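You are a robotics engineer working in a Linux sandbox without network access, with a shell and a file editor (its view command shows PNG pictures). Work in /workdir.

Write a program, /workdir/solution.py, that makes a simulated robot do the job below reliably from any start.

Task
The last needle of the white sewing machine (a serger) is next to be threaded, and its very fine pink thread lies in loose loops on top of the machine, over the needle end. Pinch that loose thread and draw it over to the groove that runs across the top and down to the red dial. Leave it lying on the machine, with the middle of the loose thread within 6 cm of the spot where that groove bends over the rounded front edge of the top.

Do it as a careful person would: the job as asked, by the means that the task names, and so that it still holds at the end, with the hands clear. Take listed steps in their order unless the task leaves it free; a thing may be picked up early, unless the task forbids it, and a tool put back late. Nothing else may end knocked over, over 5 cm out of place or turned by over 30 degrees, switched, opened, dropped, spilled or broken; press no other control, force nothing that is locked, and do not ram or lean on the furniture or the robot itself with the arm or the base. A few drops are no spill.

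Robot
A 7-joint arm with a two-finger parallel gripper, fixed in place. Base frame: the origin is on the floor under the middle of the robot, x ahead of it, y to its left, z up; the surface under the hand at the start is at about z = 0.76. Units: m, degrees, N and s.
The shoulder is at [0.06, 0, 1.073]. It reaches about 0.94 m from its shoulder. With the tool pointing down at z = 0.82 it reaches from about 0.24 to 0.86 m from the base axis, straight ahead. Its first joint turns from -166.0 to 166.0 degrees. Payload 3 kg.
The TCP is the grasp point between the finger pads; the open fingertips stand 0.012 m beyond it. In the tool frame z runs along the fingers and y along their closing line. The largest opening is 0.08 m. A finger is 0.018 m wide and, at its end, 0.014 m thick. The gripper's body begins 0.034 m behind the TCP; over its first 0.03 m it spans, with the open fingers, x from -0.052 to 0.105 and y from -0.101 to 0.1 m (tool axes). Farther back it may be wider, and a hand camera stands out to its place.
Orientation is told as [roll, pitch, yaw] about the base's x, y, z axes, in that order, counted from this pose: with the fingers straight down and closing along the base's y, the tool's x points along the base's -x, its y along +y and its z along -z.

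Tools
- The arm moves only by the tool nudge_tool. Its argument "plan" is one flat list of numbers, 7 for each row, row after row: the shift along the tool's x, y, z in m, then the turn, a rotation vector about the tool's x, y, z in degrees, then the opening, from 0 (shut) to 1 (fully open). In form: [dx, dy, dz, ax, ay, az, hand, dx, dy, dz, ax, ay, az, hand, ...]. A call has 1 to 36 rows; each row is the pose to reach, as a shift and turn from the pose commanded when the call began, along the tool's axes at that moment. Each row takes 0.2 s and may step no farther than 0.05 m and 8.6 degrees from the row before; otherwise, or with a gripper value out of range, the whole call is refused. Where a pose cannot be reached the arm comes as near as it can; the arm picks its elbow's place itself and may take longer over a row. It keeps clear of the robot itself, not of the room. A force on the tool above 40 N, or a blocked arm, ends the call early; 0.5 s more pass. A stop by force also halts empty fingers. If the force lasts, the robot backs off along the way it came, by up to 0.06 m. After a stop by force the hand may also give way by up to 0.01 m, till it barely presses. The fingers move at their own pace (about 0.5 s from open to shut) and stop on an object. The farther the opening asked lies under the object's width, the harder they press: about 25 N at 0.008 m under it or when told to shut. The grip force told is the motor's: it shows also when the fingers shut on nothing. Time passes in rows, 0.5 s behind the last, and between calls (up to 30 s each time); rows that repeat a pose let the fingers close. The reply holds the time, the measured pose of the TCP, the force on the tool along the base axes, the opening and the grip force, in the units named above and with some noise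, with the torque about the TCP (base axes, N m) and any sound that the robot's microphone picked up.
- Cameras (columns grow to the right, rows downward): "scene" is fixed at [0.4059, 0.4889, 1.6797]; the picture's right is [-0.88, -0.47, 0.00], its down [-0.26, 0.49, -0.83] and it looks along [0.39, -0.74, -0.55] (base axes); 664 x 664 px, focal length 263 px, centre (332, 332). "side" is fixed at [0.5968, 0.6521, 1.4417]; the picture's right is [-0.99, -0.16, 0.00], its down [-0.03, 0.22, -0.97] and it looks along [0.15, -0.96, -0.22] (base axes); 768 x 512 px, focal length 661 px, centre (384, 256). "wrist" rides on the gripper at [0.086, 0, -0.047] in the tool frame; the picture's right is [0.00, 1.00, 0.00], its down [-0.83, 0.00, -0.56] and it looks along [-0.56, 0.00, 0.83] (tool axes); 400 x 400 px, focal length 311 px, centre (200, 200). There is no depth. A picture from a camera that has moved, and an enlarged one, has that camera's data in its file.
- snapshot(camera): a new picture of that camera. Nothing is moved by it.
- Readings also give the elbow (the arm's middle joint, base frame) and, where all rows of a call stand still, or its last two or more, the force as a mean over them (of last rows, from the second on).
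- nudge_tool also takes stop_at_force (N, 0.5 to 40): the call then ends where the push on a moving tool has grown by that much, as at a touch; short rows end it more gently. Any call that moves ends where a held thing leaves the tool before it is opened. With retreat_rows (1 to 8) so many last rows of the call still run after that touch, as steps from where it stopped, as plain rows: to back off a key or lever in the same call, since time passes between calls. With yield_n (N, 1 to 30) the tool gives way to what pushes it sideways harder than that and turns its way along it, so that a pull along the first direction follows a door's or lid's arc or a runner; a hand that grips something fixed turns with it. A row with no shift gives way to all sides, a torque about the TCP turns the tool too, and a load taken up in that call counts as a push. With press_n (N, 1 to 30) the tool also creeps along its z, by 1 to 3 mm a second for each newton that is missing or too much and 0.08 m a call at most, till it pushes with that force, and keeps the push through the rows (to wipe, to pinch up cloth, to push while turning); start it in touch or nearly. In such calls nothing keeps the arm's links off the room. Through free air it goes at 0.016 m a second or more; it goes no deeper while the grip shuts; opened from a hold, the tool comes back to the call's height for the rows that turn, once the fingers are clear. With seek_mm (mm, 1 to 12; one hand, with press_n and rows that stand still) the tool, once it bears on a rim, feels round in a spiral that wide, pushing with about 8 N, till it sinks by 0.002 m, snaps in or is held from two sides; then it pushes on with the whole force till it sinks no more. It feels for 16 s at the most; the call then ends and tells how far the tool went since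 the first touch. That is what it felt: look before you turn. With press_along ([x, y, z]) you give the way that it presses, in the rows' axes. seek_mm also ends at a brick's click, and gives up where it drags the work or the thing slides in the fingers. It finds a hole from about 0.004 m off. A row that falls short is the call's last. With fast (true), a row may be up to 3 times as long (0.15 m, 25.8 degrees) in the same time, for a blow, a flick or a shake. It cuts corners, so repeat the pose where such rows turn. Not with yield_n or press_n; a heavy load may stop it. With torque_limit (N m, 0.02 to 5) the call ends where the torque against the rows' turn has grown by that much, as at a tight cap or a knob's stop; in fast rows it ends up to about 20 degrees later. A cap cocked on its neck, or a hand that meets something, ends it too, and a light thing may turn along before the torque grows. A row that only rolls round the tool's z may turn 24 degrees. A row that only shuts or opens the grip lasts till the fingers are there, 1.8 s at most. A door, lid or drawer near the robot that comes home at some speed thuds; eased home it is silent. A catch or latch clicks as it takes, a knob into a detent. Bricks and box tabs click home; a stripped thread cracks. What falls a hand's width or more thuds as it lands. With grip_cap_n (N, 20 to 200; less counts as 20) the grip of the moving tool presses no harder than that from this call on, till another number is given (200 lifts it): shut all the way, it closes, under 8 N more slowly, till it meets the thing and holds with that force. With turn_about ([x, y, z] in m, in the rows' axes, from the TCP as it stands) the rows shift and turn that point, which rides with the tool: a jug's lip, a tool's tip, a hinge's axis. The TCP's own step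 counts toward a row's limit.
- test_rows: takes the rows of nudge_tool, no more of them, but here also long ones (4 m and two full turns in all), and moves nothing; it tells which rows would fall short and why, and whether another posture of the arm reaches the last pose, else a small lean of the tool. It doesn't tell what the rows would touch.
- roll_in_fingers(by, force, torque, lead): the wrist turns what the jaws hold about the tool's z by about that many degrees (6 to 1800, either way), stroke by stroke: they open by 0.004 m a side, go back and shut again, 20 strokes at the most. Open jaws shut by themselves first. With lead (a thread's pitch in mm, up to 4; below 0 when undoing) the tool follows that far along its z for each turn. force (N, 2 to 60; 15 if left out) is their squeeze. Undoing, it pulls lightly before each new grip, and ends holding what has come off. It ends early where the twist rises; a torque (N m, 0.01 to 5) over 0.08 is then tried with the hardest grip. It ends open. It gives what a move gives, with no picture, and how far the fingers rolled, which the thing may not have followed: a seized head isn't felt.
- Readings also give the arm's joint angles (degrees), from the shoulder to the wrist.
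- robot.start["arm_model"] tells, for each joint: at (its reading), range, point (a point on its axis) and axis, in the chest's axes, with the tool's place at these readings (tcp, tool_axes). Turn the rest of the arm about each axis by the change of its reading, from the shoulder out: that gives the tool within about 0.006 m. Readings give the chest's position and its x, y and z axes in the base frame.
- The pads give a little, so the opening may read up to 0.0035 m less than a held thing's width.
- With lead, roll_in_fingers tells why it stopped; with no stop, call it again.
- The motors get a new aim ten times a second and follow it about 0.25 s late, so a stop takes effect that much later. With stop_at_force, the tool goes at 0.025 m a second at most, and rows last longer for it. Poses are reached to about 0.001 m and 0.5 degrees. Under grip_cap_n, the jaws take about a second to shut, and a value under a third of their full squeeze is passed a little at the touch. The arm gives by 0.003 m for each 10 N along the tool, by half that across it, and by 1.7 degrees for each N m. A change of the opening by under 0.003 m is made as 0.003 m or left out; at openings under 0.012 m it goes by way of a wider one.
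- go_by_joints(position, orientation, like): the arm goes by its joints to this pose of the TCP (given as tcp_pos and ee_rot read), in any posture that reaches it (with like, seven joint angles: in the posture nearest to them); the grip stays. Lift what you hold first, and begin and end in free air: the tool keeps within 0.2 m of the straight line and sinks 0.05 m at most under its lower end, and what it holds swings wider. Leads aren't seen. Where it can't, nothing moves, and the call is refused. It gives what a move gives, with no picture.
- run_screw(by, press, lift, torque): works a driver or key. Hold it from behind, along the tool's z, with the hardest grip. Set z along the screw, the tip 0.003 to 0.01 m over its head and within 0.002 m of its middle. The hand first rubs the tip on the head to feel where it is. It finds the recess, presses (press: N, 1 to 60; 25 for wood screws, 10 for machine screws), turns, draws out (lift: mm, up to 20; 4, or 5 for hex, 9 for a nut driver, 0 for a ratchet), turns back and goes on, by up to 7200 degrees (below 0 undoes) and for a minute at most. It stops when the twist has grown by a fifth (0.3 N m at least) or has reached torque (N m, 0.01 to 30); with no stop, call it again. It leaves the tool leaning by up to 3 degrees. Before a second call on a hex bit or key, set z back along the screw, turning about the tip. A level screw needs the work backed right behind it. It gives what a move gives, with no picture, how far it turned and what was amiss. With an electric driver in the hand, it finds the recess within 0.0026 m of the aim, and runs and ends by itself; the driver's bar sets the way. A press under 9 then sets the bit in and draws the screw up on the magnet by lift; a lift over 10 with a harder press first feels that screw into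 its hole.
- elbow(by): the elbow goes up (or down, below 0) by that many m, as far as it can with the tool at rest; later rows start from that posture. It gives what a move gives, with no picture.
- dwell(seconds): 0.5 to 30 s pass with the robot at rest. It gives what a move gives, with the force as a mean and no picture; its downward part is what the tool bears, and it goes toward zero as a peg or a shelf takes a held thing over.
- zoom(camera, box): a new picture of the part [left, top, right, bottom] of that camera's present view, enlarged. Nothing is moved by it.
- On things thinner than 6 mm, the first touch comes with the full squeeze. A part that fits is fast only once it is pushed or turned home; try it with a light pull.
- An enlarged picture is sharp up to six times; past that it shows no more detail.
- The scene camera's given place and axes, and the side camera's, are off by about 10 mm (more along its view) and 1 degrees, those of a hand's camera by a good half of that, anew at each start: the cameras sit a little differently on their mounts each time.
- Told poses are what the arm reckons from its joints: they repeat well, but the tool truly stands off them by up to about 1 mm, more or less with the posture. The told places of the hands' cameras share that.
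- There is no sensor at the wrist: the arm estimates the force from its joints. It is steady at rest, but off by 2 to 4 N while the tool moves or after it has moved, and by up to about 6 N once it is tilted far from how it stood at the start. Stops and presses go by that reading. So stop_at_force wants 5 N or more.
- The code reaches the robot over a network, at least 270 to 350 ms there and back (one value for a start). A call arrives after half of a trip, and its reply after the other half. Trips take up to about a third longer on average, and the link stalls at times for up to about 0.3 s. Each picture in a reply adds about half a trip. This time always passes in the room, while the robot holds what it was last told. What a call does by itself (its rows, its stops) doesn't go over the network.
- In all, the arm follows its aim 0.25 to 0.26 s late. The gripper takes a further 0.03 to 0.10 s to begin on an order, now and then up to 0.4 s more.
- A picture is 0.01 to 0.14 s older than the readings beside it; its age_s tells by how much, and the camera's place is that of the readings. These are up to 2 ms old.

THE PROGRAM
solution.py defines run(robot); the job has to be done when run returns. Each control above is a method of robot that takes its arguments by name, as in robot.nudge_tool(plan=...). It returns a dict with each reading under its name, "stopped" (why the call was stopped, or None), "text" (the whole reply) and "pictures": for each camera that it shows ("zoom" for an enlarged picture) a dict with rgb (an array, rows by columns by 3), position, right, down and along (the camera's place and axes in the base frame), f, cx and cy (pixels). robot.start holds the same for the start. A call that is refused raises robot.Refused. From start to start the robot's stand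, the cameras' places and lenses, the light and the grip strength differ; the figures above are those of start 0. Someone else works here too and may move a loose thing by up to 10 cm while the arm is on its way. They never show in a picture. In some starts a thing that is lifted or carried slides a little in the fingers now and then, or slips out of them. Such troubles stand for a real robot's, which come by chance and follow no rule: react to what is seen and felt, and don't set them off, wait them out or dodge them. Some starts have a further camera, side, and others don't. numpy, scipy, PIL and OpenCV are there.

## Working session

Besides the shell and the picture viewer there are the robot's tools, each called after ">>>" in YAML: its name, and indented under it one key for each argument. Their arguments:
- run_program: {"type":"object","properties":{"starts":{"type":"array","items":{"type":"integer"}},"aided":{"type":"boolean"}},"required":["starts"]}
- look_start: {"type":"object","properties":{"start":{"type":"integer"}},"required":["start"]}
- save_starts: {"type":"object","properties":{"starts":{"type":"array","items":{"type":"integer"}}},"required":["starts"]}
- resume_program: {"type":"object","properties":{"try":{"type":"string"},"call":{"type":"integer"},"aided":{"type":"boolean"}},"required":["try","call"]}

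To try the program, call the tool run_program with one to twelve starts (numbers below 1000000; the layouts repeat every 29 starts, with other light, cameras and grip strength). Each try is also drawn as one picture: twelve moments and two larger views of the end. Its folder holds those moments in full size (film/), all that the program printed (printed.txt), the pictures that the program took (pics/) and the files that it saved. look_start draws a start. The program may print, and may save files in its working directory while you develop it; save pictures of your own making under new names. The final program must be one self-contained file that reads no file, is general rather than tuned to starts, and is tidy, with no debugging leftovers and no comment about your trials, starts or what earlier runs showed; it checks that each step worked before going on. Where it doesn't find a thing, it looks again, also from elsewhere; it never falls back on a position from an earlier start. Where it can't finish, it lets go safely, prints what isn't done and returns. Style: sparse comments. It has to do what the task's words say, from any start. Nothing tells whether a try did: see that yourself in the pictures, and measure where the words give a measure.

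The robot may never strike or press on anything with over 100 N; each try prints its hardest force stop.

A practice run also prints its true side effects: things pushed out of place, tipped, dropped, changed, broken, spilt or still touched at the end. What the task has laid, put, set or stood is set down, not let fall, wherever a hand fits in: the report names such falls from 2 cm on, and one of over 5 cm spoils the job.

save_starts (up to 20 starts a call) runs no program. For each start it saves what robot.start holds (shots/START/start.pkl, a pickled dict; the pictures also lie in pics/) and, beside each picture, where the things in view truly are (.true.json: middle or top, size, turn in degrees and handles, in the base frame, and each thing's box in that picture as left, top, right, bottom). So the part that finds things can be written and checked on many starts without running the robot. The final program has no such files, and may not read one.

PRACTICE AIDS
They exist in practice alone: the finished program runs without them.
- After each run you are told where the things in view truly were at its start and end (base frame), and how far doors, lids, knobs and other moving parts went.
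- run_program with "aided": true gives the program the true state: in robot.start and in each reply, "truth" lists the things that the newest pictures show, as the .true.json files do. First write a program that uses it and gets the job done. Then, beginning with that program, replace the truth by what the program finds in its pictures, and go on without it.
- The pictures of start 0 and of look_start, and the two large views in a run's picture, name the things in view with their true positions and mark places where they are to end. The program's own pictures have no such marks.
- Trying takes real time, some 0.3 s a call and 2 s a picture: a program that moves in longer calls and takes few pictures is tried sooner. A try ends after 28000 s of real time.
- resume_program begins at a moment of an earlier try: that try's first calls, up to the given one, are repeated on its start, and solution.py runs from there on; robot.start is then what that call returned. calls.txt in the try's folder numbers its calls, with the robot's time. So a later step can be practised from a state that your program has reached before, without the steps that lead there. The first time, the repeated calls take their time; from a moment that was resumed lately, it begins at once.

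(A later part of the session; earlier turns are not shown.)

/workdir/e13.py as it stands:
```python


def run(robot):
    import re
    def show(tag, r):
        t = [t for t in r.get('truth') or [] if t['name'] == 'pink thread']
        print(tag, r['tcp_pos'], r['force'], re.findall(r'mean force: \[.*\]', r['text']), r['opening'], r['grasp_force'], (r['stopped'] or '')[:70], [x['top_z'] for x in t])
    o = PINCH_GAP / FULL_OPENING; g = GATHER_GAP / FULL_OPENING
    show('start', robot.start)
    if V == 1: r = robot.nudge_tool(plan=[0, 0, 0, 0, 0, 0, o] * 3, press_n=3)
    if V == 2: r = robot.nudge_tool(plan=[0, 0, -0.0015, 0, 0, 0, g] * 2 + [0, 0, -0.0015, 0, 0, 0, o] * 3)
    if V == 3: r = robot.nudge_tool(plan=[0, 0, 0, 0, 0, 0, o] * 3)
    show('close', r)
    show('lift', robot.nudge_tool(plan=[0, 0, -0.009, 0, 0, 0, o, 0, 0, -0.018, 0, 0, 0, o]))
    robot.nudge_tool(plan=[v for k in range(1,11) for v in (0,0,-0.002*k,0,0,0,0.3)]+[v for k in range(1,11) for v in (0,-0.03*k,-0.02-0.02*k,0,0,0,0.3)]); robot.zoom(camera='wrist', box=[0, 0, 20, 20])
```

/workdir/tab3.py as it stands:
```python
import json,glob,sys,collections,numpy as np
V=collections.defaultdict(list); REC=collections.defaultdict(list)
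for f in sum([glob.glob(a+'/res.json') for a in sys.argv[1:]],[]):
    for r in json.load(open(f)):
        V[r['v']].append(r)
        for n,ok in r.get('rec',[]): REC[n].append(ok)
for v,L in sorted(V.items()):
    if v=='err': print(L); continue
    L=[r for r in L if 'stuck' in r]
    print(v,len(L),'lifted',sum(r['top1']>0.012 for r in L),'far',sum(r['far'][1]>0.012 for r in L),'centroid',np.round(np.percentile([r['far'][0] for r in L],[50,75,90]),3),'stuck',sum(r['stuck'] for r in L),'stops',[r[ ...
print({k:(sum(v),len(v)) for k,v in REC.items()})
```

>>> run_program:
  starts: [93,94,95,96,97,98,99,100,101,102,103,104]
  aided: true

```text
start 93: the program ran to its end; ended at 367 s after 173 calls; force stops 0; side effects: none; picture: runs/036_start93/film.png
truly, at the start (base frame, m): pink thread middle [0.817, 0.005, 1.075]; serger middle [0.846, -0.102, 1.005], turned -90.0 degrees
truly, at the end (base frame, m): pink thread middle [0.811, 0.033, 1.075]; serger middle [0.846, -0.102, 1.005], turned -90.0 degrees
truly, parts that move: foot pressure dial turns from -60 (shut) to 60 (open) degrees: -0 at the start, -0 to -0 on the way, 0 at the end; red tension dial turns from -60 (shut) to 60 (open) degrees: -0 at the start, -0 to -0 on the way, 0 at the end; needle air button slides from 0 (shut) to 3 (open) mm: -0 at the start, -0 to -0 on the way, -0 at the end; green tension dial turns from -60 (shut) to 60 (open) degrees: -0 at the start, -0 to -0 on the way, 0 at the end; yellow tension dial turns from -60 (shut) to 60 (open) degrees: -0 at the start, -0 to -0 on the way, 0 at the end; blue tension dial turns from -60 (shut) to 60 (open) degrees: -0 at the start, -0 to -0 on the way, 0 at the end; presser foot slides from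 -1 (shut) to 5 (open) mm: -0 at the start, -1.1 to -0 on the way, -1.1 at the end; looper fine-tuning knob turns from -90 (shut) to 50 (open) degrees: -0 at the start, -0 to -0 on the way, 0 at the end

start 94: the program ran to its end; ended at 351 s after 173 calls; force stops 0; side effects: none; picture: runs/036_start94/film.png
truly, at the start (base frame, m): pink thread middle [0.767, 0.105, 1.075]; serger middle [0.796, -0.002, 1.005], turned -90.0 degrees
truly, at the end (base frame, m): pink thread middle [0.765, 0.133, 1.076]; serger middle [0.796, -0.002, 1.005], turned -90.0 degrees
truly, parts that move: foot pressure dial turns from -60 (shut) to 60 (open) degrees: -0 at the start, -0 to -0 on the way, -0 at the end; red tension dial turns from -60 (shut) to 60 (open) degrees: -0 at the start, -0 to -0 on the way, 0 at the end; needle air button slides from 0 (shut) to 3 (open) mm: -0 at the start, -0 to -0 on the way, -0 at the end; green tension dial turns from -60 (shut) to 60 (open) degrees: -0 at the start, -0 to -0 on the way, 0 at the end; yellow tension dial turns from -60 (shut) to 60 (open) degrees: -0 at the start, -0 to -0 on the way, 0 at the end; blue tension dial turns from -60 (shut) to 60 (open) degrees: -0 at the start, -0 to -0 on the way, 0 at the end; presser foot slides from -1 (shut) to 5 (open) mm: -0 at the start, -1 to -0 on the way, -1 at the end; feed dog slides from -3 (shut) to 3 (open) mm: 0 at the start, 0 to 0 on the way, 0 at the end

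start 95: the program ran to its end; ended at 384 s after 183 calls; force stops 0; side effects: none; picture: runs/036_start95/film.png
truly, at the start (base frame, m): pink thread middle [0.767, 0.055, 1.075]; serger middle [0.795, -0.052, 1.005], turned -90.0 degrees
truly, at the end (base frame, m): pink thread middle [0.765, 0.081, 1.076]; serger middle [0.795, -0.052, 1.005], turned -90.0 degrees
truly, parts that move: foot pressure dial turns from -60 (shut) to 60 (open) degrees: -0 at the start, -0 to -0 on the way, -0 at the end; red tension dial turns from -60 (shut) to 60 (open) degrees: -0 at the start, -0 to -0 on the way, 0 at the end; needle air button slides from 0 (shut) to 3 (open) mm: -0 at the start, -0 to -0 on the way, -0 at the end; green tension dial turns from -60 (shut) to 60 (open) degrees: -0 at the start, -0 to -0 on the way, 0 at the end; yellow tension dial turns from -60 (shut) to 60 (open) degrees: -0 at the start, -0 to -0 on the way, 0 at the end; blue tension dial turns from -60 (shut) to 60 (open) degrees: -0 at the start, -0 to -0 on the way, 0 at the end; presser foot slides from -1 (shut) to 5 (open) mm: -0 at the start, -1.1 to -0 on the way, -1.1 at the end; looper fine-tuning knob turns from -90 (shut) to 50 (open) degrees: -0 at the start, -0 to -0 on the way, 0 at the end

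start 96: the program ran to its end; ended at 341 s after 173 calls; force stops 0; side effects: none; picture: runs/036_start96/film.png
truly, at the start (base frame, m): pink thread middle [0.817, 0.005, 1.075]; serger middle [0.846, -0.102, 1.005], turned -90.0 degrees
truly, at the end (base frame, m): pink thread middle [0.815, 0.035, 1.075]; serger middle [0.846, -0.102, 1.005], turned -90.0 degrees
truly, parts that move: foot pressure dial turns from -60 (shut) to 60 (open) degrees: -0 at the start, -0 to -0 on the way, 0 at the end; red tension dial turns from -60 (shut) to 60 (open) degrees: -0 at the start, -0 to -0 on the way, 0 at the end; needle air button slides from 0 (shut) to 3 (open) mm: -0 at the start, -0 to -0 on the way, -0 at the end; green tension dial turns from -60 (shut) to 60 (open) degrees: -0 at the start, -0 to -0 on the way, 0 at the end; yellow tension dial turns from -60 (shut) to 60 (open) degrees: -0 at the start, -0 to -0 on the way, 0 at the end; blue tension dial turns from -60 (shut) to 60 (open) degrees: -0 at the start, -0 to -0 on the way, 0 at the end; needle bar slides from 0 (shut) to 25 (open) mm: 0 at the start, 0 to 0 on the way, 0 at the end; presser foot slides from -1 (shut) to 5 (open) mm: -0 at the start, -1 to -0 on the way, -1 at the end

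start 97: the program ran to its end; ended at 234 s after 117 calls; force stops 0; side effects: none; picture: runs/036_start97/film.png
truly, at the start (base frame, m): pink thread middle [0.767, 0.105, 1.075]; serger middle [0.796, -0.002, 1.005], turned -90.0 degrees
truly, at the end (base frame, m): pink thread middle [0.758, 0.061, 1.076]; serger middle [0.796, -0.002, 1.005], turned -90.0 degrees
truly, parts that move: foot pressure dial turns from -60 (shut) to 60 (open) degrees: -0 at the start, -0 to -0 on the way, -0 at the end; red tension dial turns from -60 (shut) to 60 (open) degrees: -0 at the start, -0 to -0 on the way, -0 at the end; needle air button slides from 0 (shut) to 3 (open) mm: -0 at the start, -0 to -0 on the way, -0 at the end; green tension dial turns from -60 (shut) to 60 (open) degrees: -0 at the start, -0 to -0 on the way, -0 at the end; yellow tension dial turns from -60 (shut) to 60 (open) degrees: -0 at the start, -0 to -0 on the way, -0 at the end; blue tension dial turns from -60 (shut) to 60 (open) degrees: -0 at the start, -0 to -0 on the way, -0 at the end; presser foot slides from -1 (shut) to 5 (open) mm: -0 at the start, -0.7 to -0 on the way, -0.7 at the end; looper fine-tuning knob turns from -90 (shut) to 50 (open) degrees: -0 at the start, -0 to -0 on the way, -0 at the end

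start 98: the program ran to its end; ended at 368 s after 173 calls; force stops 0; side effects: none; picture: runs/036_start98/film.png
truly, at the start (base frame, m): pink thread middle [0.767, 0.055, 1.075]; serger middle [0.795, -0.052, 1.005], turned -90.0 degrees
truly, at the end (base frame, m): pink thread middle [0.768, 0.08, 1.075]; serger middle [0.795, -0.052, 1.005], turned -90.0 degrees
truly, parts that move: foot pressure dial turns from -60 (shut) to 60 (open) degrees: -0 at the start, -0 to -0 on the way, -0 at the end; red tension dial turns from -60 (shut) to 60 (open) degrees: -0 at the start, -0 to -0 on the way, -0 at the end; needle air button slides from 0 (shut) to 3 (open) mm: -0 at the start, -0 to -0 on the way, -0 at the end; green tension dial turns from -60 (shut) to 60 (open) degrees: -0 at the start, -0 to -0 on the way, -0 at the end; yellow tension dial turns from -60 (shut) to 60 (open) degrees: -0 at the start, -0 to -0 on the way, -0 at the end; blue tension dial turns from -60 (shut) to 60 (open) degrees: -0 at the start, -0 to -0 on the way, -0 at the end; presser foot slides from -1 (shut) to 5 (open) mm: -0 at the start, -1.1 to -0 on the way, -1.1 at the end; feed dog slides from -3 (shut) to 3 (open) mm: 0 at the start, 0 to 0 on the way, 0 at the end

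start 99: the program ran to its end; ended at 358 s after 173 calls; force stops 0; side effects: none; picture: runs/036_start99/film.png
truly, at the start (base frame, m): pink thread middle [0.817, 0.005, 1.075]; serger middle [0.846, -0.102, 1.005], turned -90.0 degrees
truly, at the end (base frame, m): pink thread middle [0.81, 0.041, 1.075]; serger middle [0.846, -0.102, 1.005], turned -90.0 degrees
truly, parts that move: foot pressure dial turns from -60 (shut) to 60 (open) degrees: -0 at the start, -0 to -0 on the way, -0 at the end; red tension dial turns from -60 (shut) to 60 (open) degrees: -0 at the start, -0 to -0 on the way, 0 at the end; needle air button slides from 0 (shut) to 3 (open) mm: -0 at the start, -0 to -0 on the way, -0 at the end; green tension dial turns from -60 (shut) to 60 (open) degrees: -0 at the start, -0 to -0 on the way, 0 at the end; yellow tension dial turns from -60 (shut) to 60 (open) degrees: -0 at the start, -0 to -0 on the way, 0 at the end; blue tension dial turns from -60 (shut) to 60 (open) degrees: -0 at the start, -0 to -0 on the way, 0 at the end; presser foot slides from -1 (shut) to 5 (open) mm: -0 at the start, -1.1 to -0 on the way, -1.1 at the end; looper fine-tuning knob turns from -90 (shut) to 50 (open) degrees: -0 at the start, -0 to -0 on the way, 0 at the end

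start 100: the program ran to its end; ended at 360 s after 173 calls; force stops 0; side effects: none; picture: runs/036_start100/film.png
truly, at the start (base frame, m): pink thread middle [0.767, 0.105, 1.075]; serger middle [0.796, -0.002, 1.005], turned -90.0 degrees
truly, at the end (base frame, m): pink thread middle [0.766, 0.119, 1.075]; serger middle [0.796, -0.002, 1.005], turned -90.0 degrees
truly, parts that move: foot pressure dial turns from -60 (shut) to 60 (open) degrees: -0 at the start, -0 to -0 on the way, -0 at the end; red tension dial turns from -60 (shut) to 60 (open) degrees: -0 at the start, -0 to -0 on the way, -0 at the end; needle air button slides from 0 (shut) to 3 (open) mm: -0 at the start, -0 to -0 on the way, -0 at the end; green tension dial turns from -60 (shut) to 60 (open) degrees: -0 at the start, -0 to -0 on the way, -0 at the end; yellow tension dial turns from -60 (shut) to 60 (open) degrees: -0 at the start, -0 to -0 on the way, -0 at the end; blue tension dial turns from -60 (shut) to 60 (open) degrees: -0 at the start, -0 to -0 on the way, -0 at the end; presser foot slides from -1 (shut) to 5 (open) mm: -0 at the start, -1.1 to -0 on the way, -1.1 at the end; looper fine-tuning knob turns from -90 (shut) to 50 (open) degrees: -0 at the start, -0 to -0 on the way, 0 at the end

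start 101: the program ran to its end; ended at 346 s after 173 calls; force stops 0; side effects: none; picture: runs/036_start101/film.png
truly, at the start (base frame, m): pink thread middle [0.767, 0.055, 1.075]; serger middle [0.795, -0.052, 1.005], turned -90.0 degrees
truly, at the end (base frame, m): pink thread middle [0.766, 0.083, 1.075]; serger middle [0.795, -0.052, 1.005], turned -90.0 degrees
truly, parts that move: foot pressure dial turns from -60 (shut) to 60 (open) degrees: -0 at the start, -0 to -0 on the way, -0 at the end; red tension dial turns from -60 (shut) to 60 (open) degrees: -0 at the start, -0 to -0 on the way, -0 at the end; needle air button slides from 0 (shut) to 3 (open) mm: -0 at the start, -0 to -0 on the way, -0 at the end; green tension dial turns from -60 (shut) to 60 (open) degrees: -0 at the start, -0 to -0 on the way, -0 at the end; yellow tension dial turns from -60 (shut) to 60 (open) degrees: -0 at the start, -0 to -0 on the way, -0 at the end; blue tension dial turns from -60 (shut) to 60 (open) degrees: -0 at the start, -0 to -0 on the way, -0 at the end; presser foot slides from -1 (shut) to 5 (open) mm: -0 at the start, -1.1 to -0 on the way, -1.1 at the end; looper fine-tuning knob turns from -90 (shut) to 50 (open) degrees: -0 at the start, -0 to -0 on the way, -0 at the end

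start 102: the program ran to its end; ended at 363 s after 173 calls; force stops 0; side effects: none; picture: runs/036_start102/film.png
truly, at the start (base frame, m): pink thread middle [0.817, 0.005, 1.075]; serger middle [0.846, -0.102, 1.005], turned -90.0 degrees
truly, at the end (base frame, m): pink thread middle [0.808, 0.033, 1.075]; serger middle [0.846, -0.102, 1.005], turned -90.0 degrees
truly, parts that move: foot pressure dial turns from -60 (shut) to 60 (open) degrees: -0 at the start, -0 to -0 on the way, 0 at the end; red tension dial turns from -60 (shut) to 60 (open) degrees: -0 at the start, -0 to -0 on the way, 0 at the end; needle air button slides from 0 (shut) to 3 (open) mm: -0 at the start, -0 to -0 on the way, -0 at the end; green tension dial turns from -60 (shut) to 60 (open) degrees: -0 at the start, -0 to -0 on the way, 0 at the end; yellow tension dial turns from -60 (shut) to 60 (open) degrees: -0 at the start, -0 to -0 on the way, 0 at the end; blue tension dial turns from -60 (shut) to 60 (open) degrees: -0 at the start, -0 to -0 on the way, 0 at the end; presser foot slides from -1 (shut) to 5 (open) mm: -0 at the start, -1.1 to -0 on the way, -1.1 at the end; looper fine-tuning knob turns from -90 (shut) to 50 (open) degrees: -0 at the start, -0 to -0 on the way, -0 at the end

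start 103: the program ran to its end; ended at 364 s after 180 calls; force stops 0; side effects: none; picture: runs/036_start103/film.png
truly, at the start (base frame, m): pink thread middle [0.767, 0.105, 1.075]; serger middle [0.796, -0.002, 1.005], turned -90.0 degrees
truly, at the end (base frame, m): pink thread middle [0.766, 0.145, 1.075]; serger middle [0.796, -0.002, 1.005], turned -90.0 degrees
truly, parts that move: foot pressure dial turns from -60 (shut) to 60 (open) degrees: -0 at the start, -0 to -0 on the way, 0 at the end; red tension dial turns from -60 (shut) to 60 (open) degrees: -0 at the start, -0 to -0 on the way, 0 at the end; needle air button slides from 0 (shut) to 3 (open) mm: -0 at the start, -0 to -0 on the way, -0 at the end; green tension dial turns from -60 (shut) to 60 (open) degrees: -0 at the start, -0 to -0 on the way, 0 at the end; yellow tension dial turns from -60 (shut) to 60 (open) degrees: -0 at the start, -0 to -0 on the way, 0 at the end; blue tension dial turns from -60 (shut) to 60 (open) degrees: -0 at the start, -0 to -0 on the way, 0 at the end; presser foot slides from -1 (shut) to 5 (open) mm: -0 at the start, -1.1 to -0 on the way, -1.1 at the end; looper fine-tuning knob turns from -90 (shut) to 50 (open) degrees: -0 at the start, -0 to -0 on the way, 0 at the end

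start 104: the program ran to its end; ended at 354 s after 173 calls; force stops 0; side effects: none; picture: runs/036_start104/film.png
truly, at the start (base frame, m): pink thread middle [0.767, 0.055, 1.075]; serger middle [0.795, -0.052, 1.005], turned -90.0 degrees
truly, at the end (base frame, m): pink thread middle [0.763, 0.067, 1.075]; serger middle [0.795, -0.052, 1.005], turned -90.0 degrees
truly, parts that move: foot pressure dial turns from -60 (shut) to 60 (open) degrees: -0 at the start, -0 to -0 on the way, -0 at the end; red tension dial turns from -60 (shut) to 60 (open) degrees: -0 at the start, -0 to -0 on the way, -0 at the end; needle air button slides from 0 (shut) to 3 (open) mm: -0 at the start, -0 to -0 on the way, -0 at the end; green tension dial turns from -60 (shut) to 60 (open) degrees: -0 at the start, -0 to -0 on the way, -0 at the end; yellow tension dial turns from -60 (shut) to 60 (open) degrees: -0 at the start, -0 to -0 on the way, -0 at the end; blue tension dial turns from -60 (shut) to 60 (open) degrees: -0 at the start, -0 to -0 on the way, -0 at the end; presser foot slides from -1 (shut) to 5 (open) mm: -0 at the start, -1 to -0 on the way, -1 at the end; looper fine-tuning knob turns from -90 (shut) to 50 (open) degrees: -0 at the start, -0 to -0 on the way, -0 at the end
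```

```bash
cd /workdir && python3 tab3.py 'runs/036*'
```

```text
C 47 lifted 46 far 46 centroid [0.003 0.005 0.009] stuck 0 stops ['stopped in row 3: the held thing left the tool; the commande', 'stopped in row 3: the held thing left the tool; the commande', 'stopped in row 2: the held thing left the tool; the commande'] dz [-0.0001  0.      0.0001] first [0.005, 0.003, 0.018, 0.002, 0.076, 0.005, 0.005]
U3 47 lifted 46 far 46 centroid [0.003 0.006 0.009] stuck 1 stops ['stopped in row 4: the held thing left the tool; the commande'] dz [-0.0001  0.      0.0007] first [0.005, 0.076, 0.004, 0.0]
U4.5 46 lifted 37 far 37 centroid [0.008 0.032 0.099] stuck 1 stops ['stopped in row 4: the held thing left the tool; the commande', 'stopped in row 5: the held thing left the tool; the commande'] dz [0.0002 0.0013 0.0023] first [0.078]
{'stamp': (1, 1), 'gentle': (0, 1), 'shut': (1, 1)}
```

```bash
cd /workdir && (cat main.py e13.py; echo V=3) > solution.py
```

```text
(no output)
```

>>> resume_program:
  try: "033_start88"
  call: 12
  aided: true

```text
start 88: the program ran to its end; ended at 30 s after 4 calls; force stops 0; side effects: none; picture: runs/037_start88/film.png
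truly, at the start (base frame, m): pink thread middle [0.767, 0.105, 1.075]; serger middle [0.796, -0.002, 1.005], turned -90.0 degrees
truly, at the end (base frame, m): pink thread middle [0.763, 0.108, 1.075]; serger middle [0.796, -0.002, 1.005], turned -90.0 degrees; red tension dial middle [0.691, 0.028, 1.026], turned to -0.0 degrees (shut -60.0, open 60.0); green tension dial middle [0.691, 0.001, 1.026], turned to -0.0 degrees (shut -60.0, open 60.0); yellow tension dial middle [0.691, -0.025, 1.026], turned to -0.0 degrees (shut -60.0, open 60.0); needle air button middle [0.696, 0.16, 0.983], slid to -0.0 (shut 0.0, open 0.003); blue tension dial middle [0.691, -0.051, 1.026], turned to -0.0 degrees (shut -60.0, open 60.0); foot pressure dial middle [0.758, 0.207, 1.018], turned to -0.0 degrees (shut -60.0, open 60.0)
truly, parts that move: foot pressure dial turns from -60 (shut) to 60 (open) degrees: -0 at the start, -0 to -0 on the way, -0 at the end; needle air button slides from 0 (shut) to 3 (open) mm: -0 at the start, -0 to -0 on the way, -0 at the end; red tension dial turns from -60 (shut) to 60 (open) degrees: 0 at the start, 0 to 0 on the way, -0 at the end; green tension dial turns from -60 (shut) to 60 (open) degrees: 0 at the start, 0 to 0 on the way, -0 at the end; needle bar slides from 0 (shut) to 25 (open) mm: 0 at the start, 0 to 0 on the way, 0 at the end; yellow tension dial turns from -60 (shut) to 60 (open) degrees: 0 at the start, 0 to 0 on the way, -0 at the end; presser foot slides from -1 (shut) to 5 (open) mm: -0.1 at the start, -0.1 to -0.1 on the way, -0.1 at the end; blue tension dial turns from -60 (shut) to 60 (open) degrees: 0 at the start, 0 to 0 on the way, -0 at the end
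start [0.7624, 0.1383, 1.0865] [-0.3, -0.7, 5.9] ['mean force: [0.13, -0.72, 5.3]'] 0.0059 0.1  [1.078]
close [0.7623, 0.1383, 1.0865] [0.3, -0.5, 7.1] ['mean force: [-0.34, -0.5, 6.77]'] 0.0023 0.0  [1.078]
lift [0.7623, 0.1384, 1.1008] [-2.9, -0.7, -2.7] [] 0.0025 0.1  [1.09]
```

```bash
cd /workdir && cp main.py solution.py && awk 'length>120' solution.py; python3 -c "import ast;ast.parse(open('solution.py').read())"; md5sum solution.py; sed -n '/^def pinch_thread/,$p' solution.py
```

```text
5603640fadcc2e0b4ebf8dbbb72648a3  solution.py
def pinch_thread(hand, machine, top):
    for pinch in pinches(top)[:40]:
        if hand.reaches(*machine.pose(pinch.place, CARRY_HEIGHT, pinch.yaw)):
            break
    else:
        raise NotDone('the thread lies out of reach')
    hand.opening = pinch.opening
    hand.move(*machine.pose(pinch.place - (0.03, 0), 0.06, pinch.yaw))
    hand.move(*machine.pose(pinch.place, CARRY_HEIGHT, pinch.yaw), 0.015)
    if not hand.touch_down(2 * CARRY_HEIGHT):
        raise NotDone('the top of the machine was not felt')
    hand.grip(GATHER_GAP, press_n=5, grip_cap_n=20)
    hand.grip(PINCH_GAP, press_n=3)
    machine.origin[2] = hand.position[2] - TIP
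    return pinch


def draw_over(hand, machine, pinch, lay):
    """Draws the thread towards the groove and sets it down; it stops early if it snags or is lost."""
    for way, turn in ((0.2, 0), (0.55, 0.9), (0.85, 1)):
        place = pinch.place + way * (lay - pinch.place)
        yaw = pinch.yaw + turn * (LAY_YAW - pinch.yaw)
        if not hand.go(*machine.pose(place, CARRY_HEIGHT, yaw), 0.005, stop_at_force=12):
            let_go(hand, machine, machine.place_of(hand.position), yaw)
            return
        if not hand.holds_thread():
            hand.move(*machine.pose(place, LAY_HEIGHT, yaw), 0.004)
            hand.withdraw()
            return
    let_go(hand, machine, lay, LAY_YAW)


def let_go(hand, machine, place, yaw):
    """Opens the fingers just over the top, and frees them of a strand that clings to a pad."""
    for remedy in (None,) + ('pinch', 'squeeze', 'press', 'squeeze', 'wipe', 'squeeze') * 3:
        hand.move(*machine.pose(place, LAY_HEIGHT, yaw), 0.005)
        if remedy == 'pinch':
            hand.grip(PINCH_GAP)
        elif remedy == 'squeeze':
            hand.grip(0)
        elif remedy == 'press':
            hand.touch_down(2 * LAY_HEIGHT)
            hand.grip(RELEASE_GAP, press_n=15)
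        elif remedy == 'wipe':
            hand.grip(GATHER_GAP)
            hand.touch_down(2 * LAY_HEIGHT)
            hand.grip(RELEASE_GAP, press_n=8)
        hand.grip(RELEASE_GAP)
        hand.move(*machine.pose(place, CHECK_HEIGHT, yaw), 0.01)
        if not hand.trails_thread():
            return
    raise NotDone('a strand still clings to a finger')


def move_thread(hand):
    machine = find_machine(hand)
    top = find_thread(hand, machine)
    length = len(top.thread)
    for _ in range(ATTEMPTS):
        pinch = pinch_thread(hand, machine, top)
        draw_over(hand, machine, pinch, top.spot + LAY_OFFSET)
        top = find_thread(hand, machine)
        if len(top.thread) < 0.35 * length:
            raise NotDone('most of the thread no longer lies on the top')
        miss = np.linalg.norm(top.thread.mean(0) - top.spot)
        if miss < GOOD_ENOUGH:
            break
    if miss > TOLERANCE:
        raise NotDone(f'the middle of the thread is still {100 * miss:.1f} cm from the bend of the groove')
    return miss


def run(robot):
    hand = Hand(robot)
    try:
        miss = move_thread(hand)
        print(f'Done: the middle of the thread lies {100 * miss:.1f} cm from the bend of the groove.')
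    except (NotDone, robot.Refused) as trouble:
        print(f'Not done: {trouble}.')
        hand.withdraw()
```

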